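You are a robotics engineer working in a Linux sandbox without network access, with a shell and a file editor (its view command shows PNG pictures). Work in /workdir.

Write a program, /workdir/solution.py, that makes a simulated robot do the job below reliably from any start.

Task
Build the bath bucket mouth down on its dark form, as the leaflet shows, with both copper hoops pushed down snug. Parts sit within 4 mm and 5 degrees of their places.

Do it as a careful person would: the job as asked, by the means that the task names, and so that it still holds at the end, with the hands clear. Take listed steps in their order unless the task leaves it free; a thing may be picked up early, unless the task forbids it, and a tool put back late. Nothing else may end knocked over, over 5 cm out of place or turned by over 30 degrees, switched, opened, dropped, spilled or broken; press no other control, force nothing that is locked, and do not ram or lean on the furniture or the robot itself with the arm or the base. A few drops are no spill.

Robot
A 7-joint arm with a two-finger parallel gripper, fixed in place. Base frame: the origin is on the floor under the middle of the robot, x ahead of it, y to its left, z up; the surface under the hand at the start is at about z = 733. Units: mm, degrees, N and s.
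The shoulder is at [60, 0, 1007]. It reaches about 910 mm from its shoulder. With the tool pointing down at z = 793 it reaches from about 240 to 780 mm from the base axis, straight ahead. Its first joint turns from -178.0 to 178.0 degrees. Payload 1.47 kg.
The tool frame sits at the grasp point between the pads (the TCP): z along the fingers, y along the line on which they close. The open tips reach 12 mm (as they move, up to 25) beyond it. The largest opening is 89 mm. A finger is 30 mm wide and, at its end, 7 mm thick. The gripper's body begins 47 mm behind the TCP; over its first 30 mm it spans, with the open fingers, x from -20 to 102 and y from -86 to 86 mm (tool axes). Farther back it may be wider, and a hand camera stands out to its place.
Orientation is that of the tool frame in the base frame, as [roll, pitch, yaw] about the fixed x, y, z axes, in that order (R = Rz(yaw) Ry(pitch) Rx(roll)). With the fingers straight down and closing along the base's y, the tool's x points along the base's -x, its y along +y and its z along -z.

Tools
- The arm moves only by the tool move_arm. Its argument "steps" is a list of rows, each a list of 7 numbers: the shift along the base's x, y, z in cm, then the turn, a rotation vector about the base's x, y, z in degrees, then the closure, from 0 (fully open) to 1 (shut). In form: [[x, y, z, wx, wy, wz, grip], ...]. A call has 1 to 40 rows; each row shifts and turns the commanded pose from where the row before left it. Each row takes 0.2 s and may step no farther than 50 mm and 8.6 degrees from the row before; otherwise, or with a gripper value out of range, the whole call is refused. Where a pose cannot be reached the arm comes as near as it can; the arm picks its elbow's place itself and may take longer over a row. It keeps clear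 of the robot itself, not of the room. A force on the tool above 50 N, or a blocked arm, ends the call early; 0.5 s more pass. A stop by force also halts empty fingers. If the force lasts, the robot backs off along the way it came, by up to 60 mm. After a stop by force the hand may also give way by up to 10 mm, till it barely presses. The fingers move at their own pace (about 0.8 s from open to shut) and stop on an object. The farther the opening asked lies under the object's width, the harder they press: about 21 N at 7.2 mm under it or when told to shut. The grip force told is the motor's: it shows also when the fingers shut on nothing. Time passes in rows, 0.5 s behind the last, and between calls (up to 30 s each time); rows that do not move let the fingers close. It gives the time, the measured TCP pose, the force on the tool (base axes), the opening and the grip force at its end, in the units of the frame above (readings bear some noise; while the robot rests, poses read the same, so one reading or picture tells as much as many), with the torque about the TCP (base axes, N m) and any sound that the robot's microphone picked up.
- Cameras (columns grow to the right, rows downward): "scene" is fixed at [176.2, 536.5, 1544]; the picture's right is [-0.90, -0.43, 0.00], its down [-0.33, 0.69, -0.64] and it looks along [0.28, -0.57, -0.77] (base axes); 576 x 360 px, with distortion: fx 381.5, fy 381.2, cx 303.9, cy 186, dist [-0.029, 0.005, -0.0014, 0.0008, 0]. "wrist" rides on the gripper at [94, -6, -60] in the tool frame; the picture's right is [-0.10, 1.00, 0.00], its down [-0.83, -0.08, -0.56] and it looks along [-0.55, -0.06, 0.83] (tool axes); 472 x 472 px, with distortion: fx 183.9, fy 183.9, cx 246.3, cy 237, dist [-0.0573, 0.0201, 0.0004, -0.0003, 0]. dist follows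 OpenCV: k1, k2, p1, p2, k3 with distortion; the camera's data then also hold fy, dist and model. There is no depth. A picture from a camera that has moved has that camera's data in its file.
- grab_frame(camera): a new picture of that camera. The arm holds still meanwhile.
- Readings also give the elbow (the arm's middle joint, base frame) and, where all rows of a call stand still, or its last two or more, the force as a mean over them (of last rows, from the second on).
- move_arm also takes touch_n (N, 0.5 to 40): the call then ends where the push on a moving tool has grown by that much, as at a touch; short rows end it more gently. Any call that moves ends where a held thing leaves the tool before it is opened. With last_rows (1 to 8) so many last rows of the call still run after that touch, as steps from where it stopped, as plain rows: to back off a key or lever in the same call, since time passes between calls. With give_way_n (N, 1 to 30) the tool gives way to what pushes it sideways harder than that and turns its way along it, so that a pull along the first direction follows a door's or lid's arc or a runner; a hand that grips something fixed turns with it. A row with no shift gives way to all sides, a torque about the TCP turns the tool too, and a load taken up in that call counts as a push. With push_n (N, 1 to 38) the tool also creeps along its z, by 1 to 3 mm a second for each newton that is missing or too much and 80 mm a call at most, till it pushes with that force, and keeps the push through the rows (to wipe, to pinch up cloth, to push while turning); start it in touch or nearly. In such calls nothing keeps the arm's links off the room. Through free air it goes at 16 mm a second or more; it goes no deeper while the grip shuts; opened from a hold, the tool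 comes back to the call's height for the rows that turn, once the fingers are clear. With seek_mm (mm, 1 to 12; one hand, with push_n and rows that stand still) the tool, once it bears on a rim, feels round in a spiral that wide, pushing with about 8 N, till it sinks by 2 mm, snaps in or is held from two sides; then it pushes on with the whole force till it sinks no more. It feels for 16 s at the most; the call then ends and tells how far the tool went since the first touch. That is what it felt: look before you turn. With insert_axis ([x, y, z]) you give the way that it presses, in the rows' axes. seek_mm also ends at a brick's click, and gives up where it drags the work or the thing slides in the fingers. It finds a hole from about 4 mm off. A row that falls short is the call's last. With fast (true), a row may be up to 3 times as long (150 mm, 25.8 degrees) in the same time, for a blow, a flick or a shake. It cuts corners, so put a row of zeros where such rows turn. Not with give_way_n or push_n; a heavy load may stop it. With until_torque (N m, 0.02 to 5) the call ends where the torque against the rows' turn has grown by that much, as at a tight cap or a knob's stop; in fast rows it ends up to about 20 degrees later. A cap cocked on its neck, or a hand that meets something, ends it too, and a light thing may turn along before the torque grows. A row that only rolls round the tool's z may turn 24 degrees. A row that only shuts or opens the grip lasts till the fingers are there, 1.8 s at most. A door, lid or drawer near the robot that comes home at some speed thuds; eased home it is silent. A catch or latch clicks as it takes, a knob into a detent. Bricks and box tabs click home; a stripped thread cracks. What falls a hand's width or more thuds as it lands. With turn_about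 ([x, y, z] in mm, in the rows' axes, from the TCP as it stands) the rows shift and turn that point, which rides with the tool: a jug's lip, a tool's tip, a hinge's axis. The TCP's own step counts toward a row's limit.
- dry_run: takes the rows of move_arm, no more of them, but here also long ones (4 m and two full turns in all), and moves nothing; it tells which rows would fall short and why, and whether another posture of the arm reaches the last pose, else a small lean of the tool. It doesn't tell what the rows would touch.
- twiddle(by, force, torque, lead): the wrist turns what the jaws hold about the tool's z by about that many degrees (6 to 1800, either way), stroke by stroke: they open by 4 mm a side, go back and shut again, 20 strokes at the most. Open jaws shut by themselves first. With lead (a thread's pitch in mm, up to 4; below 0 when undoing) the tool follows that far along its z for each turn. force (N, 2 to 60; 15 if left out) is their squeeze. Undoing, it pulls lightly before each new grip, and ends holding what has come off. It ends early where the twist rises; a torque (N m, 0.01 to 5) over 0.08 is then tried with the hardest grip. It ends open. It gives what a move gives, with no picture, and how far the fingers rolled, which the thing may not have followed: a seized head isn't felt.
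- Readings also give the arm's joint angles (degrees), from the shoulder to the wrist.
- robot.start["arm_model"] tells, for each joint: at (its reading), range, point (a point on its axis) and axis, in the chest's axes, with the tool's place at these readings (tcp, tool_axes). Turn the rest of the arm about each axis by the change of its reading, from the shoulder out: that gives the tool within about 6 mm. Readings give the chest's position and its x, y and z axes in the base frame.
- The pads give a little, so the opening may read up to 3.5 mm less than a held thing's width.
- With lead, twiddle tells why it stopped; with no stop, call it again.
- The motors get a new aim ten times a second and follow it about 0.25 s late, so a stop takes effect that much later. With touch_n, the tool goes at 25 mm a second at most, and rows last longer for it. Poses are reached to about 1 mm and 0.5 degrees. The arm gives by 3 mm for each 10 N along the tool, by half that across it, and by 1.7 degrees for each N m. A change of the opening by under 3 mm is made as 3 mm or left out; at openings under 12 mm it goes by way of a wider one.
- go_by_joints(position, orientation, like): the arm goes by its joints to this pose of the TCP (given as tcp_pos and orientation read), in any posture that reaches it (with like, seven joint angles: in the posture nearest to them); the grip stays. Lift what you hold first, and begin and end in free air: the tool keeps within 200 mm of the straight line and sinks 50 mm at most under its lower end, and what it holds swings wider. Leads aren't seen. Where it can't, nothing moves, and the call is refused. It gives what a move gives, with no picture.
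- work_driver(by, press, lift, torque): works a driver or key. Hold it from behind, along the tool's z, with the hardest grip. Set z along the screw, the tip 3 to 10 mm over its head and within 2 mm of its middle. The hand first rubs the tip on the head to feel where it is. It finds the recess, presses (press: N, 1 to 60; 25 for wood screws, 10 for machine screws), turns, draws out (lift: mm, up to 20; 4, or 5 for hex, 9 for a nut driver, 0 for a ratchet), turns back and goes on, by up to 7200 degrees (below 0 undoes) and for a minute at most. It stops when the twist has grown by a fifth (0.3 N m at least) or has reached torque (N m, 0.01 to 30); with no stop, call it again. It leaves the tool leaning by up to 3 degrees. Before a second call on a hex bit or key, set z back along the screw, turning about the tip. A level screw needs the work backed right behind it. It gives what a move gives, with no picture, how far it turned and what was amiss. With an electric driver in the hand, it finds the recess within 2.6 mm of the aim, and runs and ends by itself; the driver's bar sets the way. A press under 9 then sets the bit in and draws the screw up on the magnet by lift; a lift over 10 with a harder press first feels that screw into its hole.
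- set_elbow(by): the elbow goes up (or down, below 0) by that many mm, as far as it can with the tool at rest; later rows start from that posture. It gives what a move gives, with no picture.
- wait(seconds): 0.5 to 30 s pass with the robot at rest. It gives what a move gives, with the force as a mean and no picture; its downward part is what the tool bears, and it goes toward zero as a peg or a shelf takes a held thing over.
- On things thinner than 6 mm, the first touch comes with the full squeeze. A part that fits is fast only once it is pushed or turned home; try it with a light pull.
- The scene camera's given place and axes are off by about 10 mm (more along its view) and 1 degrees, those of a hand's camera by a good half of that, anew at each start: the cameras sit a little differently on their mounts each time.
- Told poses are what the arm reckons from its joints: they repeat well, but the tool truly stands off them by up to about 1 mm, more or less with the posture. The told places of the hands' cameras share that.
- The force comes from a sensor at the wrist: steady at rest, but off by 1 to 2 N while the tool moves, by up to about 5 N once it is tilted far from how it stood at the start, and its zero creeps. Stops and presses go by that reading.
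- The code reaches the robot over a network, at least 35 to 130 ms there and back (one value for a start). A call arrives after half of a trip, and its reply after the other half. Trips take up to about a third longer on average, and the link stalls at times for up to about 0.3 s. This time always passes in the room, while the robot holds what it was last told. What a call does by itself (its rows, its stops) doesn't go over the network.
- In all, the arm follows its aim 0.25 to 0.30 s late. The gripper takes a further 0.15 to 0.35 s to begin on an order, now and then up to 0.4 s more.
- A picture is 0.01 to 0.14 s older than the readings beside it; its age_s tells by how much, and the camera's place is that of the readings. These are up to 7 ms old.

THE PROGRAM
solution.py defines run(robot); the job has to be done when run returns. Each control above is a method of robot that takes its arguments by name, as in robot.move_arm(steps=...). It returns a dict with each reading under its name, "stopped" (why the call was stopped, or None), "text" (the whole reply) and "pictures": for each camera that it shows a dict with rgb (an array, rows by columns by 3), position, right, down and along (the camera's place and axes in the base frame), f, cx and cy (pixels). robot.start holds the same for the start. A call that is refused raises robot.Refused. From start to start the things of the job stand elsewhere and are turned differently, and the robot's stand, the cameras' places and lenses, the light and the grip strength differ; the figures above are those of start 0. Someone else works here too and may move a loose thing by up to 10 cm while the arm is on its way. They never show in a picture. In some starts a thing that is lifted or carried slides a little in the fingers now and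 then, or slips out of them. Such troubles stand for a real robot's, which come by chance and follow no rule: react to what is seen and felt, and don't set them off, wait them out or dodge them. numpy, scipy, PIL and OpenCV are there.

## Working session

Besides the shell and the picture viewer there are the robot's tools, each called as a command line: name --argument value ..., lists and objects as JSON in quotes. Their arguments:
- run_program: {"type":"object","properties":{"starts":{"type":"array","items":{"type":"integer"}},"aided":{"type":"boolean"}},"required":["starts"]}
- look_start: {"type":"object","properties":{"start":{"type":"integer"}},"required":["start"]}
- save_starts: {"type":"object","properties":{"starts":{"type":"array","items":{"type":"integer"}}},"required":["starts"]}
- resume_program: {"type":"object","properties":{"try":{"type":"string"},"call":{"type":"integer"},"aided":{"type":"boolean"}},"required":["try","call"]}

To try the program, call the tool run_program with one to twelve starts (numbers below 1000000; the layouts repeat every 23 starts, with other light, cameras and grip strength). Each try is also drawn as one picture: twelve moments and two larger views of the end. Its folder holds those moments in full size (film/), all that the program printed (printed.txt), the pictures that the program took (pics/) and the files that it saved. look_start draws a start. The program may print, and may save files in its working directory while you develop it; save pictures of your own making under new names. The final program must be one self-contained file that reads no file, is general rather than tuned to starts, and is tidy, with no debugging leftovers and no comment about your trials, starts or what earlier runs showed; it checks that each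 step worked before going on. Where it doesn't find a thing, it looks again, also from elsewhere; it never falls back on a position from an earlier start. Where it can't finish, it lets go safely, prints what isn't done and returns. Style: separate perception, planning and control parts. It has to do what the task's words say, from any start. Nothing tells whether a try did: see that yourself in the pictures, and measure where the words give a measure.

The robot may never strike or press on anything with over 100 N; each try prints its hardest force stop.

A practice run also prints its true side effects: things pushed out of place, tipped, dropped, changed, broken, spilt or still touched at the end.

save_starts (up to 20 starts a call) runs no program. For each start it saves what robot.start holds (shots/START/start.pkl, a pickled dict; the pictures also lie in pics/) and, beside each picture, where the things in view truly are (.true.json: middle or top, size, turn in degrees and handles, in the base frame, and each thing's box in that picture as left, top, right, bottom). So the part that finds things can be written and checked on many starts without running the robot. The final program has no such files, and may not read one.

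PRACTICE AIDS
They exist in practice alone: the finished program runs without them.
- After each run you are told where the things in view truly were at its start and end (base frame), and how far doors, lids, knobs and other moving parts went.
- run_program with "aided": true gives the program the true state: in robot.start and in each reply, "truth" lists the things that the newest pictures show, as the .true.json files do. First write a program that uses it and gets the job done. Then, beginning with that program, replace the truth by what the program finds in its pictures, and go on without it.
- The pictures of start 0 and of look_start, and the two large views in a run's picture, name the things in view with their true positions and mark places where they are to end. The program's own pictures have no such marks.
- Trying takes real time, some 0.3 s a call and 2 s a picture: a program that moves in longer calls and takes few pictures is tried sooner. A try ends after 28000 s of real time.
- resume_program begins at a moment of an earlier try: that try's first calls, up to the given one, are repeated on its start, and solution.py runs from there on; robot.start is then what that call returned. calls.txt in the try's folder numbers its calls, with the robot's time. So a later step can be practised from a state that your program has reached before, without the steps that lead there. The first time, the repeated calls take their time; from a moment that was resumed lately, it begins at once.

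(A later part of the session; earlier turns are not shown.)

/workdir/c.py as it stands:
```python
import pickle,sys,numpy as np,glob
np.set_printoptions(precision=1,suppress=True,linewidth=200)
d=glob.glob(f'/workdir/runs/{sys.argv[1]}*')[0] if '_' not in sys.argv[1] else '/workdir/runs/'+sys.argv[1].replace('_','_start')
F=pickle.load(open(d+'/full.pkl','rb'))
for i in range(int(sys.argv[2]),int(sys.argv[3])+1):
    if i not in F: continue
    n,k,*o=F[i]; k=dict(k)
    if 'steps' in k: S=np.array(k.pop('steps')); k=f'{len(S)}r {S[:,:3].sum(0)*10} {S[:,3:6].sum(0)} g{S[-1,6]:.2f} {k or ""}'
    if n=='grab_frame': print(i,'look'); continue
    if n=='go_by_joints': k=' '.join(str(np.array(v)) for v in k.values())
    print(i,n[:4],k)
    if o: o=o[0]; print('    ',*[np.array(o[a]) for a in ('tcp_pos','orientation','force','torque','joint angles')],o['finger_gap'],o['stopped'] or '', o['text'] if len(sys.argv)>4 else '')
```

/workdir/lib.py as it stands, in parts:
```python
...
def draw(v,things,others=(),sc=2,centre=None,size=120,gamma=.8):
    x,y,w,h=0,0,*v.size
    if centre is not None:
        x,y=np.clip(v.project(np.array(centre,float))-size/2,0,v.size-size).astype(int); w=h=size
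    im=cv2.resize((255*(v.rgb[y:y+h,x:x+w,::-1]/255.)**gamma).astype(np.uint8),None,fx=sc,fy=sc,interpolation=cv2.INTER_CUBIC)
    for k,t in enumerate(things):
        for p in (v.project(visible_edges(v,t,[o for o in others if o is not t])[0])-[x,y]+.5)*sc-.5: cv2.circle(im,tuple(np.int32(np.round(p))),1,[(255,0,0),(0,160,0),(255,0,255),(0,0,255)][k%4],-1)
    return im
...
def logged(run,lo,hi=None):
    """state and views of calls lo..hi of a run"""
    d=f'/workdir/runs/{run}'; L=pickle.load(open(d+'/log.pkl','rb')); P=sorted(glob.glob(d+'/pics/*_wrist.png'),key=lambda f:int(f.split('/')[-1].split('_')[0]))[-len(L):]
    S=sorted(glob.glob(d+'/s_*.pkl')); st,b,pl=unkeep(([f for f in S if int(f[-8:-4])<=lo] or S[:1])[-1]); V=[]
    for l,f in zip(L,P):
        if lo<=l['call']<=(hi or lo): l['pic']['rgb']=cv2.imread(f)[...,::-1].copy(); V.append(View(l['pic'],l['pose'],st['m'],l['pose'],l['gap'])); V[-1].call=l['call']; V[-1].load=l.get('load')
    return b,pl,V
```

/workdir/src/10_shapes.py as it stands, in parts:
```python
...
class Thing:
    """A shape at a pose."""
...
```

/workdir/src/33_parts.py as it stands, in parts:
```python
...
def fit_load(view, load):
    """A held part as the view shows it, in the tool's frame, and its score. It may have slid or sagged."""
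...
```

View /workdir/runs/039_start73/film.png

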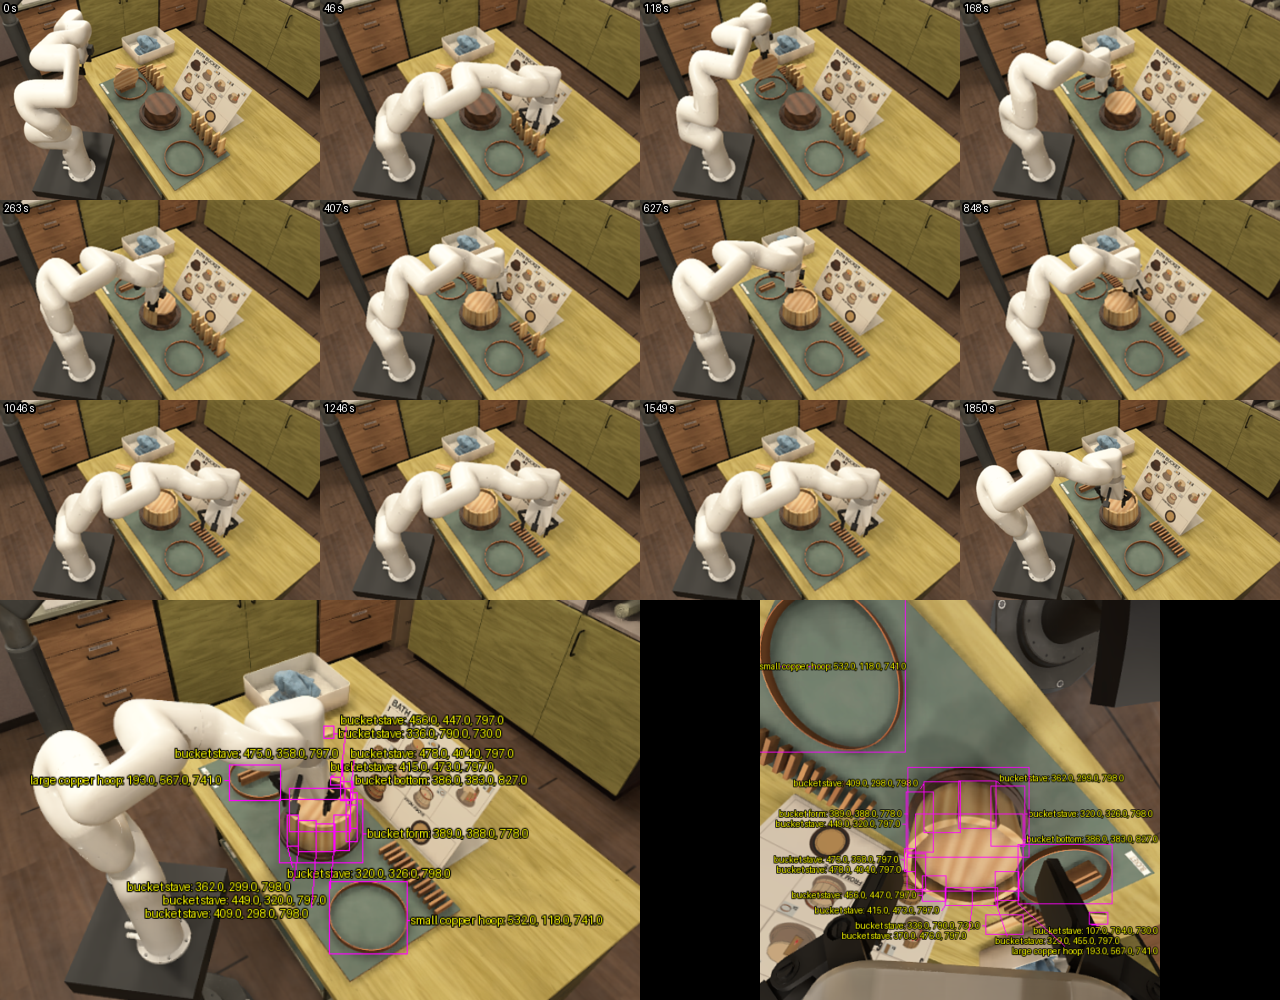

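```bash
cd /workdir && cat > tr.sh <<'E'
#!/bin/bash
# tr.sh RUN_start lo hi
grep -v "  load\|band 0.0\|touch 8 1\.\|touch \(9\..\|10.0\) 1\.\|board \[0. 0. 0.\]" runs/${1/_/_start}/trace.txt | awk -v a=$2 -v b=$3 '$1>=a && $1<=b' | cut -c1-${4:-150}
E
chmod +x tr.sh; ./tr.sh 039_73 0 383 | grep -v "seen\|picked\|pick " ; ./tr.sh 039_73 616 700; python c.py 039_73 370 383; sed -n '/def refit/,$p' src/33_parts.py
```

```text
  56    68   touch 3 8.22 [-0.1 -0.1  0.4] stopped in row 12: the force o
  57    70 survey 0 ['[-59 273  80] h90 x-0.5 z-0.0', '[-38 265  10] h105 x0.0 z1.0', '[ -61 -299    7] h-172 x0.0 z1.0', '[  96 -287   52] h92 x0.1 z
  57    70 STEP the bottom
  74   128   touch 5 1.1 [0.8 0.9 0. ] 
  76   131 STEP the bottom
 126   190 STEP stave 1
 142   217   touch 4 1.19 [-0.6 -0.2 -0.3] 
 146   222   touch 5 1.99 [-0.4 -0.3  0.7] stopped in row 10: the force o
 149   226 STEP stave 2
 170   259   touch 5 2.24 [-1.3 -1.1  3.7] 
 173   262 STEP stave 3
 190   288   touch 4 5.55 [-0.7 -1.2  0. ] stopped in row 8: the force on
 193   291   touch 4 4.66 [-0.4  0.   0.4] stopped in row 5: the force on
 196   294   touch 4 5.23 [-0.4 -0.4  0.4] stopped in row 6: the force on
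 199   298   touch 4 2.7 [-0.5 -0.7  0.4] stopped in row 5: the force on
 202   301   touch 4 5.99 [-0.7  0.   0. ] stopped in row 5: the force on
 205   305   touch 4 1.14 [-0.8 -1.5  0.4] 
 212   313 STEP stave 4
 233   342   touch 5 4.71 [-0.4  0.   1.2] stopped in row 10: the force o
 236   346 STEP stave 5
 257   376   touch 5 3.16 [-0.1  0.3  0.9] stopped in row 10: the force o
 260   379 STEP stave 6
 281   409   touch 5 2.71 [ 0.8 -0.2  4.1] 
 284   412 STEP stave 7
 305   442   touch 5 1.07 [-0.3  0.3  0.8] 
 308   445 STEP stave 8
 325   471   touch 4 1.09 [-0.4  0.3  0.4] 
 329   476   touch 5 2.1 [-0.4 -0.6  3.9] 
 332   479 STEP stave 9
 353   511   touch 5 1.81 [-0.6  0.3  3.8] 
 356   514 STEP stave 10
 373   542   touch 4 5.56 [-0.6  1.3  0.8] stopped in row 8: the force on
 380   551   touch 5 5.0 [-0.2  0.3  0.8] stopped in row 10: the force o
 383   554 STEP stave 11
 616   918   review 6 [] 7 0.49 r 1.21 t 1.49 max [4.5 3.7 0.3]
 616   918 STEP the bottom
 635   943   seen 0.85 [-0.9 -0.7  0.2] [ 0.3 -0.4  0.2] [-5 -2 93] h4 x-0.0 z1.0
 635   943 TROUBLE the fingers have no room to push
 699  1013   review 6 [] 7 0.44 r 0.61 t 1.23 max [2.6 2.7 0.3]
 699  1013 survey 7 ['[-38 264   6] h67 x0.0 z1.0', '[ -60 -300    6] h-124 x-0.0 z1.0', '[212 346  -3] h-5 x1.0 z-0.0', '[ 18 470  -3] h128 x1.0 z0.0
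 699  1013 STEP the bottom
 699  1013 TROUBLE the bottom is not in sight
370 go_b [325.3 461.4 994.8] [ 176.1    0.  -140.9] [  58.8    9.9   -0.2  100.5    4.    68.3 -162. ]
     [324.9 461.4 994.4] [ 175.9    0.  -141. ] [0.  0.9 0.5] [-0.1  0.   0. ] [  52.1   10.     7.   100.7    2.9   68.  -161. ] 10.9  
371 move 7r [  0.6   0.5 -99.7] [-0.1 -0.1  0.2] g1.00 
     [326.4 462.1 895. ] [ 176.3   -0.1 -140.5] [-0.2  0.4  0.3] [-0.1 -0.   0. ] [  55.9   15.4    3.1  110.     3.4   53.5 -162.6] 10.9  
372 look
373 move 8r [ 10.5  -6.6 -20.6] [ 0.4 -0.4 -0.4] g1.00 {'touch_n': 4.0}
     [332.8 459.2 874.9] [ 175.8    0.5 -141. ] [-0.6  1.3  0.8] [-0.  0.  0.] [  55.    16.7    3.2  112.     3.7   49.5 -163.4] 10.9 stopped in row 8: the force on the tool changed by as much as was asked; the commanded pose now lies on the row's line, as far along as the tool got 
374 move 3r [-3.8  4.7 10. ] [0. 0. 0.] g1.00 
     [329.2 463.6 884.6] [ 175.9    0.5 -140.9] [-0.1  0.6  0.4] [-0.1 -0.   0. ] [  55.4   16.3    3.5  110.9    3.4   51.1 -162.5] 10.9  
375 look
376 move 6r [  6.4  -8.9 -13.2] [ 0.4 -1.5 -0.1] g1.00 {'touch_n': 4.0}
     [336.2 454.6 871.5] [ 176.7    1.8 -141.2] [-0.2  0.6  0.4] [-0.1  0.   0. ] [  55.    16.     3.1  113.9    2.2   47.4 -162.3] 10.9  
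377 look
378 move 2r [-0.4  0.1 -0.4] [-0.1  0.1  0.2] g1.00 
     [335.8 454.7 870.7] [ 176.7    1.9 -141.2] [-0.2  0.7  0.2] [-0.1 -0.  -0. ] [  55.    16.1    3.1  113.9    2.2   47.2 -162.3] 10.9  
379 move 2r [ 0.  -0.   0.4] [-0.1  0.2  0.2] g1.00 
     [336.  454.9 871.7] [ 176.7    1.9 -140.7] [-0.2  0.8  0.4] [-0.1 -0.   0. ] [  54.9   16.     3.2  113.8    2.2   47.3 -162.8] 10.9  
380 move 10r [ -0.2  -0.2 -14.5] [-0.1  0.2 -0.3] g1.00 {'touch_n': 5.0}
     [335.6 455.6 862.1] [ 176.4    1.5 -141.2] [-0.2  0.3  0.8] [-0.1  0.   0. ] [  54.6   17.2    3.5  113.9    2.5   46.4 -162.6] 10.9 stopped in row 10: the force on the tool changed by as much as was asked; the commanded pose now lies on the row's line, as far along as the tool got 
381 move 2r [0. 0. 0.] [0. 0. 0.] g0.72 
     [336. 455. 862.] [ 176.4    1.4 -141.2] [0.  0.8 0.6] [-0.1  0.   0. ] [  54.5   17.     3.5  114.1    2.6   46.4 -162.7] 24.9  
382 move 4r [ 0.6 -1.9 29.9] [0. 0. 0.] g0.72 
     [336.4 452.8 891.7] [ 176.4    1.4 -141.2] [-0.2  0.5  0.3] [-0.1 -0.  -0. ] [  54.    14.3    3.9  112.5    2.5   50.7 -162.7] 24.9  
383 look
    def refit(self, views, part, guesses=()):
        """The part where the views show it, and its score. It is taken to have stayed unless they tell otherwise."""
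        others = self.others(part)
        found, score = fit(views, part, others, ROUGH, STEADY)
        nearby = [part.moved(way * axis) for way in (5, -5, 11, -11) for axis in part.pose[:3, :3].T]
        rival, better = best_fit(views, [part, *nearby, *guesses], others)
        if part.shape is self.kit.stave and part in self.loose:
            rival, better = fit_stave(views, rival, others)
        return (rival, better) if better > score + 0.07 else (found, score)

    def find_again(self, views, part, guesses=()):
        """Corrects the pose of a loose part from new views, and gives the part as it is now."""
        found, score = self.refit(views, part, guesses)
        if score < (0.4 if part.shape in self.kit.hoops else 0.45):
            raise Trouble("a part is not where it was")
        self.loose[self.loose.index(part)] = found = self.resting(found)
        return found

    def review(self, views):
        """Checks the bucket. Parts out of place count as loose again; gives the names of those that have gone."""
        kit, gone = self.kit, []
        bare = bare_seats(views, kit, [place for place in self.places.values() if place.shape is kit.stave])
        for name, place in reversed(self.places.items()):
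            if place.shape in kit.hoops:
                gone += self.review_hoop(views, name)
            elif name in self.built:
                found, score = self.refit(views, place, [place.moved(lift * UP) for lift in (17, 23, 29, 35)])
                if self.is_hooped():
                    found = Thing(place.shape, place.pose @ shift(0, 0, found.centre[2] - place.centre[2]))
                offset, spin = map(np.linalg.norm, difference(place.pose, found.pose))
                limit = min(2.6 + 0.5 * self.corrections[name], 4) if place.shape is kit.stave else 4
                if place in bare or score < 0.3:
                    gone.append(name)
                elif offset > limit or spin > limit + 1:
                    self.corrections[name] += 1
                    self.loose.append(found)
                    del self.built[name]
        self.built = {name: part for name, part in self.built.items() if name not in gone}
        return gone

    def review_hoop(self, views, name):
        """Looks for a hoop round the wall. Gives its name if it was built in and has gone."""
        place, known = self.places[name], self.loose_near(name, 12, 80)
        if name in self.built or known or self.lacks(place.shape):
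            height = place.centre[2] - self.board[2, 3]
            heights = np.arange(height - 14, height + 14 if name in self.built else self.kit.rim, 0.5)
            pose, contrast = find_band(views, self.kit, self.board, heights)
            self.loose = [part for part in self.loose if part is not known]
            if contrast < 0.1:
                return [name] * (name in self.built)
            if not (name in self.built and self.is_down(name, pose, 3.5)):
                self.built.pop(name, None)
                self.loose.append(Thing(place.shape, pose))
        return []

    def is_hooped(self):
        """Whether a hoop is so far down that the parts inside it can be off only in height."""
        return any(name in self.built or self.loose_near(name, 5, 12)
                   for name, place in self.places.items() if place.shape in self.kit.hoops)

    def is_down(self, name, pose, slack):
        """Whether a hoop at this pose is level and as far down as its place, but for the slack."""
        return pose[2, 3] < self.places[name].centre[2] + slack and angle_between(pose[:3, 2], UP) < 2.5 + slack / 2

    def survey(self, views, earlier=()):
        """Finds the obstacles, and the parts that are not accounted for; `earlier` tells where they may be."""
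        kit, board = self.kit, self.board
        lines, scores = find_lines(views, self.table_height - 5, self.table_height + 185)

        def unexplained(count=400):
            return lines[apart_from(lines, self.others(), 3)][:count]

        def seen_before(*shapes):
            return [part.pose for part in earlier if part.shape in shapes]

        self.leaflet = self.leaflet or find_leaflet(lines, board, self.table_height)
        aside = apart_from(lines, self.others(), 15)
        aside &= kit.board.hulls[0].distance(apply(inverse(board), lines) * (1, 1, 0)).min(1) > 0
        self.basket = self.basket or find_basket(lines[aside], scores[aside], self.table_height)

        if self.lacks(kit.bottom):
            poses = best_guesses(bottom_guesses(views, unexplained(), kit), 0.3, 6, 8) + seen_before(kit.bottom)
            poses += [board @ shift(*kit.stand) @ shift(x, y, kit.bottom_apothem) @ turn(90, 0, 0)
                      for x in (-10, 10) for y in (-20, 0, 20)]
            self.adopt(views, [Thing(kit.bottom, pose @ shift(0, 0, z)) for pose in poses for z in (-4, 4)], 0.5)
        poses = best_guesses(hoop_guesses(unexplained(900), kit), 0.12, 6, 30) + seen_before(*kit.hoops)
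        poses += [board @ turn(0, 0, side) @ shift(-aside, 0, kit.rim - aside / 2) @ turn(0, -12 - aside / 2, 0)
                  for side in range(0, 360, 30) for aside in (10, 25) if len(self.built) > STAVES]
        self.adopt(views, [Thing(hoop, pose) for pose in poses for hoop in kit.hoops if self.lacks(hoop)], 0.38)
        poses = [board @ shift(x, 0, 0) @ kit.in_slot(slot, np.sign(slot[1]))
                 for slot in kit.slots for x in (-24, -12, 0, 12, 24)] + seen_before(kit.stave)
        covers = []
        for _ in range(2):
            if self.lacks(kit.stave):
                guesses = [(score, pose) for score, pose in stave_guesses(views, unexplained(), kit, covers)
                           if score > 0.4 and self.may_rest(Thing(kit.stave, pose), 11)]
                poses += best_guesses(guesses, 0.4, 40, 8)
                self.adopt(views, [Thing(kit.stave, pose) for pose in poses], 0.5)
                poses, covers = [], self.others(*self.fixtures, self.leaflet, self.basket)

    def lacks(self, shape):
        return sum(thing.shape is shape for thing in self.others()) < (STAVES if shape is self.kit.stave else 1)

    def adopt(self, views, guesses, least):
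        """Takes in the guesses that the views bear out, the surest first."""
        fits = [best_fit(views, [guess], self.others()) for guess in guesses]
        is_stave = bool(guesses) and guesses[0].shape is self.kit.stave
        if is_stave:
            poses = best_guesses([(score, part.pose) for part, score in fits], 0.28, 30, 4)
            fits = [best_fit(views, turned_over(Thing(self.kit.stave, pose)), self.others()) for pose in poses]
        for part, _ in sorted(fits, key=lambda found: -found[1]):
            twins = [other for other in self.others() if abs(other.shape.radius / part.shape.radius - 1) < 0.1
                     and np.linalg.norm(part.centre - other.centre) < 0.15 * part.shape.radius]
            if self.lacks(part.shape) and not twins:
                part, score = best_fit(views, [part], self.others())
                if is_stave and score > 0.4:
                    part, score = fit_stave(views, part, self.others())
                if score > least and self.may_rest(part) and not (is_stave and self.is_inside_others(part)):
                    self.loose.append(self.resting(part))
```

```bash
cd /workdir && awk '$1>=126 && $1<=236 || $1>=356 && $1<=383' runs/039_start73/trace.txt | cut -c1-110; cat p.py; python c.py 039_73 190 193 | cut -c1-130;  python c.py 039_73 205 209 | cut -c1-130
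```

```text
 126   190   seen 0.88 [-26.2   0.6  -0. ] [  -0.     0.  -120.1] [ 1  0 94] h-4 x-0.0 z1.0
 126   190 STEP stave 1
 126   190  pick [109 248  52] h-97 x0.1 z1.0 c0 -> [-90  -2  64] h-0 x0.1 z1.0
 132   199   seen 0.78 [-0.4 -0.4  0.6] [ 0.3 -0.3 -0.3] [110 247  53] h-94 x0.1 z1.0
 137   208  picked True 10.9 10.73 [-0.5  0.  -0.1]
 141   214   load 0.79 [0.3 0.3 0.2] [-0.1 -0.4 -0.1]
 142   217   touch 4 1.19 [-0.6 -0.2 -0.3] 
 143   217   load 0.77 [ 0.   0.3 -0.1] [ 0.1 -0.  -0.1]
 146   222   touch 5 1.99 [-0.4 -0.3  0.7] stopped in row 10: the force o
 149   226 STEP stave 2
 149   226  pick [109 288  52] h-94 x0.1 z1.0 c0 -> [-76 -47  64] h30 x0.1 z1.0
 156   234   seen 0.76 [-0.2 -0.1  0.4] [ 0.4 -0.3 -0.2] [109 287  53] h-91 x0.1 z1.0
 161   243  picked True 10.9 10.73 [-0.4 -0.2 -0.2]
 165   251   load 0.78 [-0.2 -0.9  0.1] [ 0.4  0.  -0.1]
 167   254   load 0.51 [ 0.1  0.1 -0. ] [ 0.1 -0.   0. ]
 170   259   touch 5 2.24 [-1.3 -1.1  3.7] 
 173   262 STEP stave 3
 173   262  pick [  96 -287   52] h92 x0.1 z1.0 c0 -> [-43 -79  64] h60 x0.1 z1.0
 180   270   seen 0.71 [-0.3 -0.5 -0.1] [-0.3  0.   0.3] [  96 -287   52] h90 x0.1 z1.0
 185   279  picked True 10.9 10.73 [-0.4 -0.1  0.4]
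 189   285   load 0.7 [ 0.   7.8 -0.4] [ 6.7  0.1 -0. ]
 190   288   touch 4 5.55 [-0.7 -1.2  0. ] stopped in row 8: the force on
 192   289   load 0.69 [ 0.1  0.3 -0.7] [-0.5  0.1 -0. ]
 193   291   touch 4 4.66 [-0.4  0.   0.4] stopped in row 5: the force on
 195   292   load 0.74 [0.2 0.7 0.3] [ 0.4 -0.3 -0. ]
 196   294   touch 4 5.23 [-0.4 -0.4  0.4] stopped in row 6: the force on
 198   296   load 0.66 [ 0.1 -0.  -0.2] [ 0.  -0.2 -0. ]
 199   298   touch 4 2.7 [-0.5 -0.7  0.4] stopped in row 5: the force on
 201   299   load 0.69 [ 0.  -0.7 -0.3] [-0.1 -0.1  0. ]
 202   301   touch 4 5.99 [-0.7  0.   0. ] stopped in row 5: the force on
 204   303   load 0.68 [ 0.2 -0.5  0. ] [-0.5 -0.2 -0. ]
 205   305   touch 4 1.14 [-0.8 -1.5  0.4] 
 206   305   load 0.69 [ 0.1 -1.7 -1.2] [-4.9 -0.2  0.2]
 212   313 STEP stave 4
 212   313  pick [ 109 -208   52] h94 x0.1 z1.0 c0 -> [  2 -90  64] h90 x0.1 z1.0
 219   320   seen 0.74 [-0.2 -0.4  0. ] [-0.4  0.3 -0.3] [ 109 -208   52] h90 x0.1 z1.0
 221   324   touch 8 1.09 [-0.3  0.1  0.6] 
 224   329  picked True 10.9 10.73 [-0.7  0.3  0.3]
 228   335   load 0.7 [ 0.3 -0.2  0.2] [ 0.5 -0.3  0.1]
 230   337   load 0.75 [-0.   1.3  2.9] [-1.1  0.2  0.1]
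 233   342   touch 5 4.71 [-0.4  0.   1.2] stopped in row 10: the force o
 236   346 STEP stave 5
 236   346  pick [ 109 -168   52] h93 x0.1 z1.0 c0 -> [ 47 -76  64] h120 x0.1 z1.0
 356   514 STEP stave 10
 356   514  pick [  99 -247   52] h91 x0.1 z1.0 c0 -> [-2 90 64] h-90 x0.1 z1.0
 363   523   seen 0.7 [-0.4 -0.5  0. ] [-0.2 -0.2  0.2] [  98 -247   52] h90 x0.1 z1.0
 368   532  picked True 10.9 10.73 [-0.1  0.5  0.6]
 372   540   load 0.6 [ 0.3  5.3 -0.6] [ 0.5 -0.1  0. ]
 373   542   touch 4 5.56 [-0.6  1.3  0.8] stopped in row 8: the force on
 375   544   load 0.66 [0.3 0.  3.1] [ 1.4 -0.3  0. ]
 377   546   load 0.57 [ 0.4 -0.1  0.2] [-0.2 -0.2 -0. ]
 380   551   touch 5 5.0 [-0.2  0.3  0.8] stopped in row 10: the force o
 383   554 STEP stave 11
 383   554  pick [214 345  -3] h-5 x1.0 z-0.0 c25 -> [ 109 -253   31] h-90 x1.0 z0.0
from lib import *
run=sys.argv[1].replace('_','_start'); ims=[]
size=int(os.environ.get('S',472)); sc=float(os.environ.get('Z',1))
for c in sys.argv[2:]:
    b,pl,V=logged(run,int(c)); v=V[0]; x,y=np.clip(v.project(apply(v.carrier,(0,0,40)))-size/2,0,472-size).astype(int)
    im=cv2.resize(v.rgb[y:y+size,x:x+size,::-1],None,fx=sc,fy=sc,interpolation=cv2.INTER_CUBIC); cv2.putText(im,c,(3,14),0,.5,(0,0,255)); ims.append(im)
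n=min(len(ims),int(1500//ims[0].shape[1])); ims+=[0*ims[0]]*(-len(ims)%n)
cv2.imwrite('v/p.png',np.vstack([np.hstack(ims[i:i+n]) for i in range(0,len(ims),n)]))
190 move 8r [ -2.8  12.2 -20.1] [-1.5  6.8 -0.5] g1.00 {'touch_n': 4.0}
     [406.1 298.5 874. ] [175.6   7.    8.7] [-0.7 -1.2  0. ] [-0.1 -0.1  0. ] [ 39.1  10.2   1.8 119.2  -0.4  59.   32.2] 10.9 st
191 move 3r [ 1.  -5.9 10. ] [0. 0. 0.] g1.00 
     [406.6 292.4 884.5] [175.7   7.    8.7] [-0.4  0.1  0. ] [-0.  -0.1  0. ] [ 38.6   8.6   1.6 119.3  -0.3  60.3  31.5] 10.9  
192 look
193 move 5r [-3.2 11.4 -9.3] [ 0.2 -0.8  0. ] g1.00 {'touch_n': 4.0}
     [403.7 299.2 875. ] [175.6   6.2   8.7] [-0.4  0.   0.4] [-0.1 -0.1  0. ] [ 39.2   9.4   2.1 120.1  -0.8  58.1  32.9] 10.9 st
205 move 5r [ -1.4   7.  -10. ] [ 0.2 -0.7  0.1] g1.00 {'touch_n': 4.0}
     [403.6 300.6 874.7] [176.1   5.9   9.3] [-0.8 -1.5  0.4] [-0.2 -0.1  0.1] [ 38.6   9.1   2.7 120.5  -0.7  57.4  32.2] 10.9  
206 look
207 move 3r [-3.3 -0.   1.8] [ 1.4 -4.6 -0.3] g1.00 
     [400.  301.7 877.6] [177.4   0.9   8.6] [-0.4  0.   0.1] [-0.  -0.1 -0. ] [ 39.3   5.3   2.9 125.8  -2.4  51.1  35.2] 10.9  
208 move 2r [ 0.3 -1.1 -1.1] [-0.6  0.1  0.5] g1.00 
     [400.8 300.2 876.1] [176.7   1.    9.4] [-0.5  0.3  0.2] [-0.  -0.1  0. ] [ 39.4   5.6   3.  125.7  -3.3  51.4  35.1] 10.9  
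209 move 10r [ -0.5   0.4 -13.6] [ 0.1  0.1 -0.3] g1.00 {'touch_n': 5.0}
     [400.5 300.2 861.8] [176.8   1.4   8.9] [-0.3  0.5  0.5] [ 0. -0. -0.] [ 39.2   7.2   3.  126.3  -3.   49.5  35.3] 10.9  
```

```bash
cd /workdir && cat src/30_view.py; grep -n -A22 "^def fit_load" src/33_parts.py; cat > l.py <<'E'
from lib import *
run=sys.argv[1].replace('_','_start'); ims=[]
for c in sys.argv[2:]:
    b,pl,V=logged(run,int(c)); v=V[0]; t=Thing(b.kit.stave,v.load); f,s=fit_load(v,t)
    T=[Thing(t.shape,v.carrier@x.pose) for x in (t,f)]
    ims.append(np.vstack([draw(v,[],sc=3,centre=T[0].centre,size=110),draw(v,T,sc=3,centre=T[0].centre,size=110)]))
cv2.imwrite('v/p.png',np.hstack(ims))
E
python l.py 039_73 189 206 372 377
```

```text
# ======================================================================================
# Perception: pictures, and shapes fitted to their edges
# ======================================================================================


def sample(image, pixels):
    """The image's values at these pixels, however they are arranged."""
    flat = pixels.reshape(-1, 2)
    table = np.zeros((len(flat) // 512 + 1, 512, 2), np.float32)
    table.reshape(-1, 2)[:len(flat)] = flat
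    values = cv2.remap(image, table, None, cv2.INTER_LINEAR, borderMode=cv2.BORDER_REPLICATE)
    return values.reshape(-1, *image.shape[2:])[:len(flat)].reshape(pixels.shape[:-1] + image.shape[2:])


class View:
    """A picture with its camera, which sits at `mount` on the `carrier`.

    All pictures of one camera share the same mount array, so a calibration corrects them all.
    """

    def __init__(self, picture, carrier, mount, tool, gap):
        self.rgb, self.carrier, self.mount = picture["rgb"], carrier, mount
        self.focal = np.array([picture["f"], picture.get("fy", picture["f"])])
        self.middle = np.array([picture["cx"], picture["cy"]])
        self.lens = np.array(picture.get("dist", np.zeros(5)), float)
        self.size = np.array(self.rgb.shape[1::-1])
        opponents = np.float32([[0.33, 0.34, 0.33], [1, -1, 0], [0.4, 0.4, -0.8]])
        self.colour = cv2.GaussianBlur(self.rgb.astype(np.float32) @ opponents.T, (0, 0), 0.6)
        self.free = np.ones(self.rgb.shape[:2], np.uint8)
        for ranges in hand_boxes(gap):
            corners = apply(tool, list(itertools.product(*ranges)))
            cv2.fillConvexPoly(self.free, cv2.convexHull(np.int32(self.project(corners))), 0)
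        self.free = cv2.erode(self.free, np.ones((9, 9), np.uint8), borderValue=0)

    @property
    def pose(self):
        return self.carrier @ self.mount

    @property
    def eye(self):
        return self.pose[:3, 3]

    def project(self, points):
        x, y, depth = np.moveaxis(apply(inverse(self.pose), points), -1, 0)
        depth = np.maximum(depth, 0.4 * np.sqrt(x * x + y * y) + 1e-6)
        x, y = x / depth, y / depth
        k1, k2, p1, p2, k3 = self.lens
        r = np.minimum(x * x + y * y, 1.2 * ((self.size / 2 / self.focal) ** 2).sum())
        gain = 1 + r * (k1 + r * (k2 + r * k3)) + 2 * (p1 * y + p2 * x)
        return self.middle + self.focal * np.stack([x * gain + p2 * r, y * gain + p1 * r], -1)

    def rays(self, pixels):
        plain = (np.reshape(pixels, (-1, 1, 2)) - self.middle) / self.focal
        plain = cv2.undistortPointsIter(plain, np.eye(3), self.lens, None, None, (3, 30, 1e-6))[:, 0]
        return (unit(np.c_[plain, np.ones(len(plain))]) @ self.pose[:3, :3].T).reshape(*np.shape(pixels)[:-1], 3)

    def shows(self, pixels):
        at = np.clip(pixels + 0.5, 0, self.size - 1).astype(int)
        return self.free[at[..., 1], at[..., 0]] > 0

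    def redness(self, points):
        """How much redder than green the picture is at these points; masked where it does not show them."""
        pixels = self.project(points)
        shades = np.log(sample(self.rgb, pixels) + 8.0)
        return np.ma.array(shades[..., 0] - shades[..., 1], mask=~self.shows(pixels))

    def edge_map(self):
        """Per pixel: how near a clear edge is (0 to 1), and the unit vector across that edge."""
        smooth = cv2.GaussianBlur(self.colour, (0, 0), 0.6)
        dx, dy = (cv2.Scharr(smooth, -1, *order, scale=1 / 32) for order in ((1, 0), (0, 1)))
        xx, xy, yy = (dx * dx).sum(2), (dx * dy).sum(2), (dy * dy).sum(2)
        strength, angle = np.hypot(xx - yy, 2 * xy) ** 0.5, np.arctan2(2 * xy, xx - yy) / 2
        across = np.stack([np.cos(angle), np.sin(angle)], -1)
        grid = np.indices(angle.shape)[::-1].transpose(1, 2, 0)
        crest = strength >= np.maximum(sample(strength, grid + across), sample(strength, grid - across))
        gap, nearest = ndimage.distance_transform_edt(~crest | (strength < 2.5), return_indices=True)
        strength, across = strength[tuple(nearest)], across[tuple(nearest)]
        nearness = np.exp(-gap ** 2 / 4.5) * strength ** 2 / (strength ** 2 + 16)
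        return np.dstack([nearness, across]).astype(np.float32)

    def edge_support(self, starts, ends, count, others=()):
        """For points along straight edges: how well the picture bears them out, and if it shows them."""
        shares = ((np.arange(count) + 0.5) / count)[:, None]
        points = starts[..., None, :] + shares * (ends - starts)[..., None, :]
        pixels = self.project(points)
        shown = self.shows(pixels)
        for other in others:
            shown[shown] = ~other.hides(self.eye, points[shown], 1.5)
        at = pixels[shown].round().astype(int)
        found = self.edge_map[at[:, 1], at[:, 0]]
        along = np.broadcast_to(unit(pixels[..., -1:, :] - pixels[..., :1, :]), pixels.shape)[shown]
        support = np.zeros(shown.shape)
        support[shown] = found[:, 0] * np.exp(-(found[:, 1:] * along).sum(1) ** 2 / 0.08)
        return support, shown


def visible_edges(view, thing, others):
    """The edge points of the thing that the view should show, and their stretches."""
    eye = view.eye
    places, stretches, first, second = thing.shape.edges.transpose(1, 0, 2)
    sight = unit(apply(inverse(thing.pose), eye) - places)
    a, b = (sight * first).sum(1), (sight * second).sum(1)
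    crease = ((first * second).sum(1) < 0.7) & (np.minimum(a, b) > 0.15)
    chosen = np.flatnonzero((a * b < 0) | crease)
    points = apply(thing.pose, places[chosen] + 3 * sight[chosen])
    keep = view.shows(view.project(points))
    for other in others:
        if keep.any() and other.may_hide(eye, thing):
            keep[keep] = ~other.hides(eye, points[keep])
    return apply(thing.pose, places[chosen[keep]]), stretches[chosen[keep]] @ thing.pose[:3, :3].T


class EdgeMatch:
    """The steps in colour that the views show near the edges of some things.

    Per edge point: `gains` tells how its image moves across the edge as it moves (pixels per mm),
    `offsets` (pixels) and `strengths` describe the three strongest steps within reach.
    """

    def __init__(self, views, things, others, reach):
        parts = []
        for number, view in enumerate(views):
            points, stretches = map(np.vstack, zip(*(visible_edges(view, thing, others) for thing in things)))
            parts.append((np.full(len(points), number), points, *self.look_across(view, points, stretches, reach)))
        self.numbers, self.points, self.gains, self.offsets, self.strengths, self.weights = map(
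            np.concatenate, zip(*parts))

    @staticmethod
    def look_across(view, points, stretches, reach):
        pixels = view.project(points[:, None] + np.vstack([np.zeros(3), 0.1 * np.eye(3)]))
        motion = (pixels[:, 1:] - pixels[:, :1]) * 10
        along = np.einsum("nk,nkj->nj", stretches, motion)
        across = unit(along[:, ::-1] * [1, -1])
        steps = np.arange(-reach - 1.5, reach + 1.6, 0.5)
        line = pixels[:, :1] + steps[:, None] * across[:, None]
        profile = sum(sample(view.colour, line + share * along[:, None]) for share in (-0.33, 0, 0.33)) / 3
        slope = np.linalg.norm(profile[:, 4:] - profile[:, :-4], axis=2) / 2
        before, here, after = slope[:, :-2], slope[:, 1:-1], slope[:, 2:]
        peak = (here >= before) & (here > after)
        offset = steps[3:-3] + peak * 0.25 * (after - before) / np.maximum(2 * here - before - after, 1e-3)
        best = np.argsort(-here * peak, axis=1)[:, :3]
        return (np.einsum("nkj,nj->nk", motion, across), np.take_along_axis(offset, best, 1),
                np.take_along_axis(here * peak, best, 1), np.minimum(np.linalg.norm(along, axis=1), 6) / 4)

    def agreement(self, moves, spread):
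        clarity = self.strengths ** 2 / (self.strengths ** 2 + 16)
        return clarity * np.exp(-0.5 * ((self.offsets - moves) / spread) ** 2)

    def score(self):
        """The share of the expected edges that the pictures show."""
        return float(self.weights @ self.agreement(0, 0.7).max(1) / (self.weights.sum() + 3))

    def rigid_motion(self, origin):
        """How the images move as the points shift and turn about the origin, in base axes."""
        return np.c_[self.gains, np.radians(np.cross(self.points - origin, self.gains))]

    def solve(self, jacobian, spread, stiffness, rest=0.0):
        """The change of parameters that lays the edges on the steps, held by springs to `rest`."""
        change = np.zeros(jacobian.shape[1])
        for width in spread * np.array([1.6, 1.3, 1, 1, 1]):
            pull = self.agreement((jacobian @ change)[:, None], width)
            pull *= self.weights[:, None] / (pull.sum(1, keepdims=True) + 0.2)
            change = np.linalg.solve((jacobian.T * pull.sum(1)) @ jacobian + stiffness,
                                     jacobian.T @ (pull * self.offsets).sum(1) + stiffness @ (rest + 0 * change))
        return change


COARSE = ((20, 8), (14, 5), (9, 3))
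WIDE = ((14, 4), (7, 2.5), (4, 1.2), (3, 0.6), (2, 0.5))
ROUGH, FINE = WIDE[1:], WIDE[2:]
LOOSE, STEADY = (0.3,) * 6, (4.0,) * 6


def fit(views, thing, others=(), stages=FINE, stiffness=LOOSE, pivot=(0, 0, 0)):
    """The thing moved onto its edges, and its score.

    Stages are (reach, spread) in pixels. The stiffness holds the pivot back along and about the thing's axes.
    """
    pose = start = thing.pose @ shift(*pivot)
    axes, back = np.kron(np.eye(2), pose[:3, :3]), inverse(shift(*pivot))
    for reach, spread in stages:
        match = EdgeMatch(views, [Thing(thing.shape, pose @ back)], others, reach)
        change = match.solve(match.rigid_motion(pose[:3, 3]), spread, axes * stiffness @ axes.T,
                             np.concatenate(difference(pose, start)))
        pose = moved(pose, change[:3], change[3:])
    found = Thing(thing.shape, pose @ back)
    return found, EdgeMatch(views, [found], others, 2).score()


148:def fit_load(view, load):
149-    """A held part as the view shows it, in the tool's frame, and its score. It may have slid or sagged."""
150-    tool, pads, chance = view.carrier, shift(0, 0, 18), np.random.default_rng(0)
151-    across, pivot = load.pose[1, :3] ** 2, (inverse(load.pose) @ pads)[:3, 3]
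152-    stiffness = 0.3 + 8 * np.r_[across, 1 - across[:2], across[0]]
153-    down, sag = unit(-tool[2, :3] * (1, 0, 1) + (0, 0, 0.1)), 0.15 * np.cross(tool[2, :3], load.centre - pads[:3, 3])
154-    fits = []
155-    for size in np.linspace(0, 1, 60):
156-        slide = size * (chance.uniform(0, 12) * down + chance.normal(0, (3, 0, 3)))
157-        spin = size * chance.normal(0, (0, 10, 0)) + chance.uniform(0, size > 0) * sag
158-        start = Thing(load.shape, tool @ shift(*slide) @ pads @ turn(*spin) @ inverse(pads) @ load.pose)
159-        found, score = fit([view], start, (), WIDE if len(fits) % 2 else ROUGH, stiffness, pivot)
160-        held = Thing(load.shape, inverse(tool) @ found.pose)
161-        change = sum(map(np.linalg.norm, difference(load.pose, held.pose)))
162-        fits.append((score + copper_bonus(view, found) - min(0.01 * change, 0.08), held, score))
163-    return max(fits, key=lambda entry: entry[0])[1:]
164-
165-
166-def find_leaflet(lines, board, table):
167-    """The leaning sheet behind the board, as a wedge; None if the lines show none."""
168-    local = apply(inverse(board), lines)
169-    lines = lines[(local[..., 0].min(1) > 150) & (lines[..., 2].min(1) > table + 25)]
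170-    lengths = np.linalg.norm(lines[:, 1] - lines[:, 0], axis=1)
```

View /workdir/v/p.png

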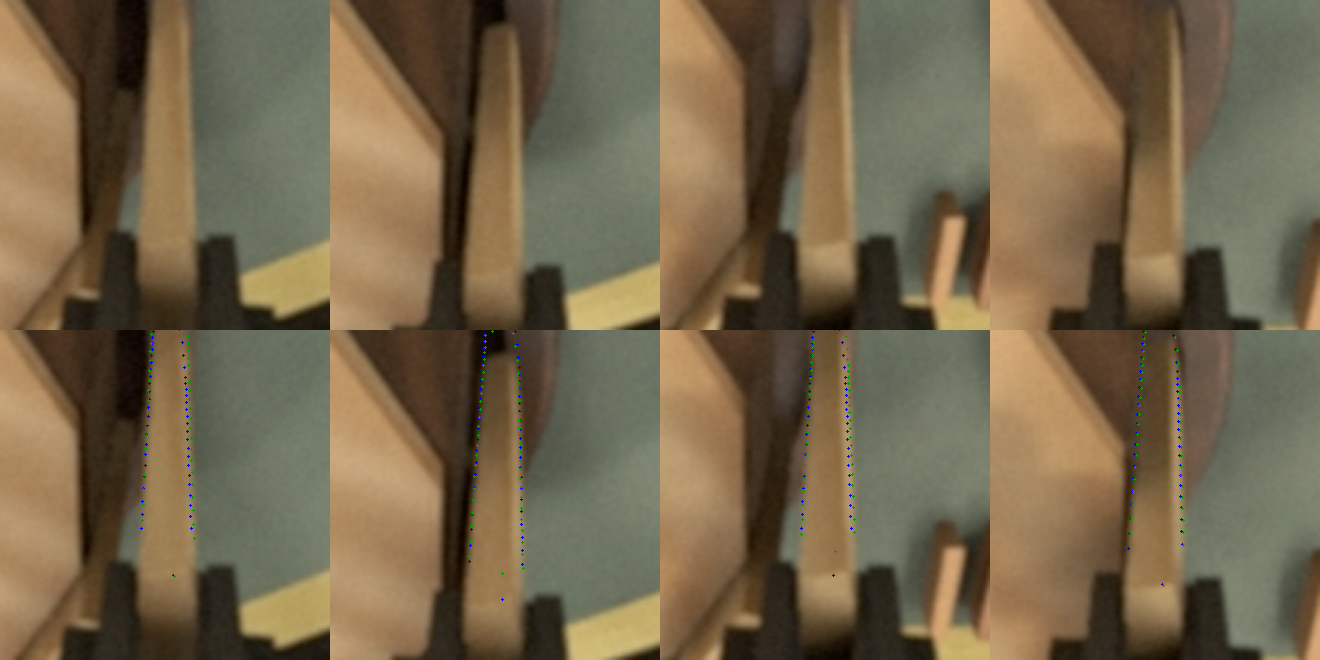

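```bash
cd /workdir && cat src/10_shapes.py | sed -n 1,125p; sed -n 1,75p src/20_kit.py; python - <<'E'
import glob,re,numpy as np
for f in sorted(glob.glob('runs/03[689]*/trace.txt')):
    face=False; out=[]; n=0; T=open(f).read()
    for l in T.splitlines():
        w=l.replace('[',' ').replace(']',' ').split()
        if w[2]=='picked': face=8<float(w[5])<12; first=True
        if w[2]=='STEP': st=w[3]=='stave'
        if w[2]=='load' and face and st:
            d=np.array(w[4:10],float); n+=1
            if np.abs(d[[1,2,3]]).max()>2.5: out.append(f'{w[0]}{"*"*first}:{d[1]:.0f},{d[2]:.0f},{d[3]:.0f}')
            first=False
    if out: print(f[5:8],f[14:16],n,'drops',T.count('left the tool')//2,' '.join(out))
E
```

```text
class Hull:
    """A convex body."""

    def __init__(self, corners):
        self.corners = np.asarray(corners, float)
        self.planes = np.unique(np.round(ConvexHull(self.corners).equations, 4), axis=0)
        self.centre = (self.corners.min(0) + self.corners.max(0)) / 2
        self.radius = np.linalg.norm(self.corners - self.centre, axis=1).max()

    def distance(self, points):
        """How far each point is outside, at the least; below 0 inside."""
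        return (points @ self.planes[:, :3].T + self.planes[:, 3]).max(-1)

    def hides(self, eye, points, margin):
        """Whether the body, grown by the margin, lies between the eye and each point."""
        start = self.planes[:, :3] @ eye + self.planes[:, 3] - margin
        slope = (points - eye) @ self.planes[:, :3].T + 1e-9
        cross = -start / slope
        return np.where(slope < 0, cross, 0).max(1, initial=0) < np.where(slope > 0, cross, 1).min(1, initial=1)


class Shape:
    """Convex bodies, and points along their edges.

    An edge point is four vectors: its place, the stretch of edge that it stands for, and the
    normals of the two faces that meet there.
    """

    def __init__(self, hulls, edges):
        self.hulls, self.edges = hulls, edges
        self.corners = np.vstack([hull.corners for hull in hulls])
        self.centre = (self.corners.min(0) + self.corners.max(0)) / 2
        self.radius = np.linalg.norm(self.corners - self.centre, axis=1).max()

    def __add__(self, other):
        return Shape(self.hulls + other.hulls, np.concatenate([self.edges, other.edges]))


def loft_edges(lower, upper, spacing):
    """The edge points of the body between two like polygons that run counter-clockwise."""
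    sides = unit(np.cross(np.roll(lower, -1, 0) - lower, upper - lower))
    lid = unit(np.cross(upper[1] - upper[0], upper[-1] - upper[0]))
    lid *= np.sign(lid @ (upper[0] - lower[0]))
    edges = []
    for k in range(len(lower)):
        for a, b, face in ((lower[k - 1], lower[k], -lid), (upper[k - 1], upper[k], lid),
                           (lower[k], upper[k], sides[k])):
            count = max(1, round(np.linalg.norm(b - a) / spacing))
            edges += [(a + (b - a) * (i + 0.5) / count, (b - a) / count, sides[k - 1], face)
                      for i in range(count)]
    return np.array(edges)


def loft(lower, upper, spacing=4.0):
    return Shape([Hull(np.vstack([lower, upper]))], loft_edges(lower, upper, spacing))


def box(xs, ys, zs, spacing=4.0):
    lower, upper = (np.array([(xs[0], ys[0], z), (xs[1], ys[0], z), (xs[1], ys[1], z),
                              (xs[0], ys[1], z)], float) for z in zs)
    return loft(lower, upper, spacing)


def circle(radius, z, count=120):
    return radius * level(np.arange(count) * 360 / count) + z * UP


def dodecagon(apothem, z):
    return apothem / np.cos(np.radians(15)) * level(15 + 30 * np.arange(12)) + z * UP


def ring(inner, outer, zs):
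    """A ring with these (lower, upper) radii and heights."""
    inside, outside = ([circle(r, z) for r, z in zip(radii, zs)] for radii in (inner, outer))
    edges = [loft_edges(*outside, 20), loft_edges(inside[0][::-1], inside[1][::-1], 20)]
    hulls = [Hull([rim[i] for rim in inside + outside for i in (k - 5, k)]) for k in range(0, 120, 5)]
    return Shape(hulls, np.concatenate(edges))


class Thing:
    """A shape at a pose."""

    def __init__(self, shape, pose):
        self.shape, self.pose = shape, pose
        self.centre = apply(pose, shape.centre)

    @property
    def corners(self):
        return apply(self.pose, self.shape.corners)

    def moved(self, offset, spin=(0, 0, 0)):
        return Thing(self.shape, moved(self.pose, offset, spin))

    def distance(self, points, limit=30.0):
        """How far each point is from the thing, up to the limit."""
        out = np.full(len(points), float(limit))
        near = np.flatnonzero(((points - self.centre) ** 2).sum(1) < (self.shape.radius + limit) ** 2)
        if len(near):
            local = apply(inverse(self.pose), points[near])
            inside = ((local > self.shape.corners.min(0) - limit)
                      & (local < self.shape.corners.max(0) + limit)).all(1)
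            if inside.any():
                gaps = [hull.distance(local[inside]) for hull in self.shape.hulls]
                out[near[inside]] = np.min(gaps, 0, initial=limit)
        return out

    def may_hide(self, eye, other):
        ray, towards = other.centre - eye, self.centre - eye
        aside = towards - ray * min(max(towards @ ray / (ray @ ray), 0), 1)
        return aside @ aside < (self.shape.radius + other.shape.radius) ** 2

    def hides(self, eye, points, margin=0.0):
        """Whether the thing lies between the eye and each point."""
        out = np.zeros(len(points), bool)
        back = inverse(self.pose)
        eye, points = apply(back, eye), apply(back, points)
        rays = unit(points - eye)
        for hull in self.shape.hulls:
            towards = hull.centre - eye
            near = towards @ towards - (rays @ towards) ** 2 < (hull.radius + margin) ** 2
            if near.any():
                out[near] |= hull.hides(eye, points[near], margin)
        return out


# ======================================================================================
# The kit and the hand
# ======================================================================================

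STAVES = 12
LEAN = 4.95
SEAT_SHIFT = 2.3
WIDE_OPEN = 89.0
FINGER_WIDTH = 30.0


class Kit:
    """The shapes of the kit, which are known up to one common scale.

    The board's frame lies under the form's middle, with x towards the racks. A stave's frame lies
    in its middle, with x out of its round face and z along that face to the narrow end.
    """

    def __init__(self, scale):
        s = self.scale = scale
        self.floor, self.lip, self.deck, self.rim = s * np.array([11.4, 20.0, 84.7, 111.4])
        self.board_thickness, self.slot_height = 8.5 * s, 18.5 * s
        self.stave_thickness, self.stave_length = 10.3 * s, 100.4 * s
        self.bottom_apothem, self.bottom_thickness = 77.1 * s, 9.5 * s
        self.hoop_radii, self.hoop_wall, self.hoop_height = s * np.array([94.35, 90.1]), 1.4 * s, 15.3 * s
        self.slots = [s * np.array([104.6, side * (166.7 + 38.06 * k), 0])
                      for side in (-1, 1) for k in range(6)]
        self.stand = s * np.array([-57.0, 261.7, 0])

        self.board = box(*s * np.array([(-180.7, 142.6), (-390.1, 390.1), (-8.5, 0)]), spacing=10)
        self.form = (loft(s * dodecagon(84.6, 11.4), s * dodecagon(78.25, 84.7))
                     + loft(s * circle(112.3, 0, 60), s * circle(112.3, 11.4, 60), spacing=8)
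                     + ring(*s * np.array([(96.4, 96.4), (106.6, 106.6), (11.4, 20.0)])))
        self.slot = self.wall_pair(26.2, 6.65, 14.15, 18.5)
        self.stand_walls = self.wall_pair(47.4, 5.3, 12.8, 27.0)
        self.bottom = loft(s * dodecagon(77.1, -4.75), s * dodecagon(77.1, 4.75))
        self.stave = loft(self.stave_end(-50), self.stave_end(50))
        self.hoops = [self.hoop(radius) for radius in self.hoop_radii]

        self.places = {"the bottom": Thing(self.bottom, shift(0, 0, self.deck + self.bottom_thickness / 2))}
        self.places.update({f"stave {number + 1}": Thing(self.stave, self.seat(number)) for number in range(STAVES)})
        self.places["the large hoop"] = Thing(self.hoops[0], shift(0, 0, 41.2 * s))
        self.places["the small hoop"] = Thing(self.hoops[1], shift(0, 0, 90.7 * s))

    def wall_pair(self, half_length, inner, outer, height):
        walls = [box(*self.scale * np.array([(-half_length, half_length), ys, (0, height)]), spacing=7)
                 for ys in ((inner, outer), (-outer, -inner))]
        return walls[0] + walls[1]

    def stave_end(self, z):
        flat = 79.3 - z * np.tan(np.radians(LEAN))
        half = flat * np.tan(np.radians(15))
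        outline = np.vstack([(flat, -half, 0), (flat + 10.3) * level(np.linspace(-15, 15, 7)), (flat, half, 0)])
        return self.scale * apply(turn(0, LEAN, 0), outline + (-84.45, 0, z))

    def hoop(self, radius):
        zs = np.array([-0.5, 0.5]) * self.hoop_height
        radii = radius - zs * np.tan(np.radians(LEAN))
        return ring(radii - self.hoop_wall / 2, radii + self.hoop_wall / 2, zs)

    def stave_width(self, z):
        return 46.4 * self.scale - 0.0447 * z

    def outer_radius(self, height):
        """The finished bucket's radius at this height over the board."""
        return 95.0 * self.scale - (height - self.floor) * np.tan(np.radians(LEAN))

    def seat(self, number):
        """Where this stave is stood, in the board's frame; the leaflet starts in front.

        It stands a little aside on its face of the form. That brakes the first hoop, which draws it to the middle.
        """
        s = self.scale
        return turn(0, 0, 180 + 360 / STAVES * number) @ shift(86.0 * s, SEAT_SHIFT, 61.4 * s) @ turn(0, -LEAN, 0)

036 39 26 drops 0 495:-5,2,-5
036 41 24 drops 1 141*:-3,-4,4 165*:-3,-1,3 559*:-3,2,-3
036 43 24 drops 0 986:1,0,3
036 45 24 drops 1 236*:-4,-6,-4
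038 37 24 drops 0 140*:-2,-2,4 163*:-2,-1,4 283*:-2,-0,-4 331*:-2,-1,3
038 38 24 drops 0 260*:-2,-0,4
038 46 24 drops 1 768:-0,0,3
038 65 26 drops 0 215*:0,-2,4
039 73 26 drops 0 189*:8,-0,7 206:-2,-1,-5 230:1,3,-1 372*:5,-1,0 375:0,3,1
039 82 24 drops 0 261*:-3,2,-0
039 88 25 drops 0 215*:-2,-3,-1 530*:-1,-2,3
039 90 22 drops 2 693*:-2,1,-3
039 91 40 drops 1 189*:-2,1,3 380*:-3,0,1 395:4,-8,1 630:-11,2,-10 784:6,0,8
```

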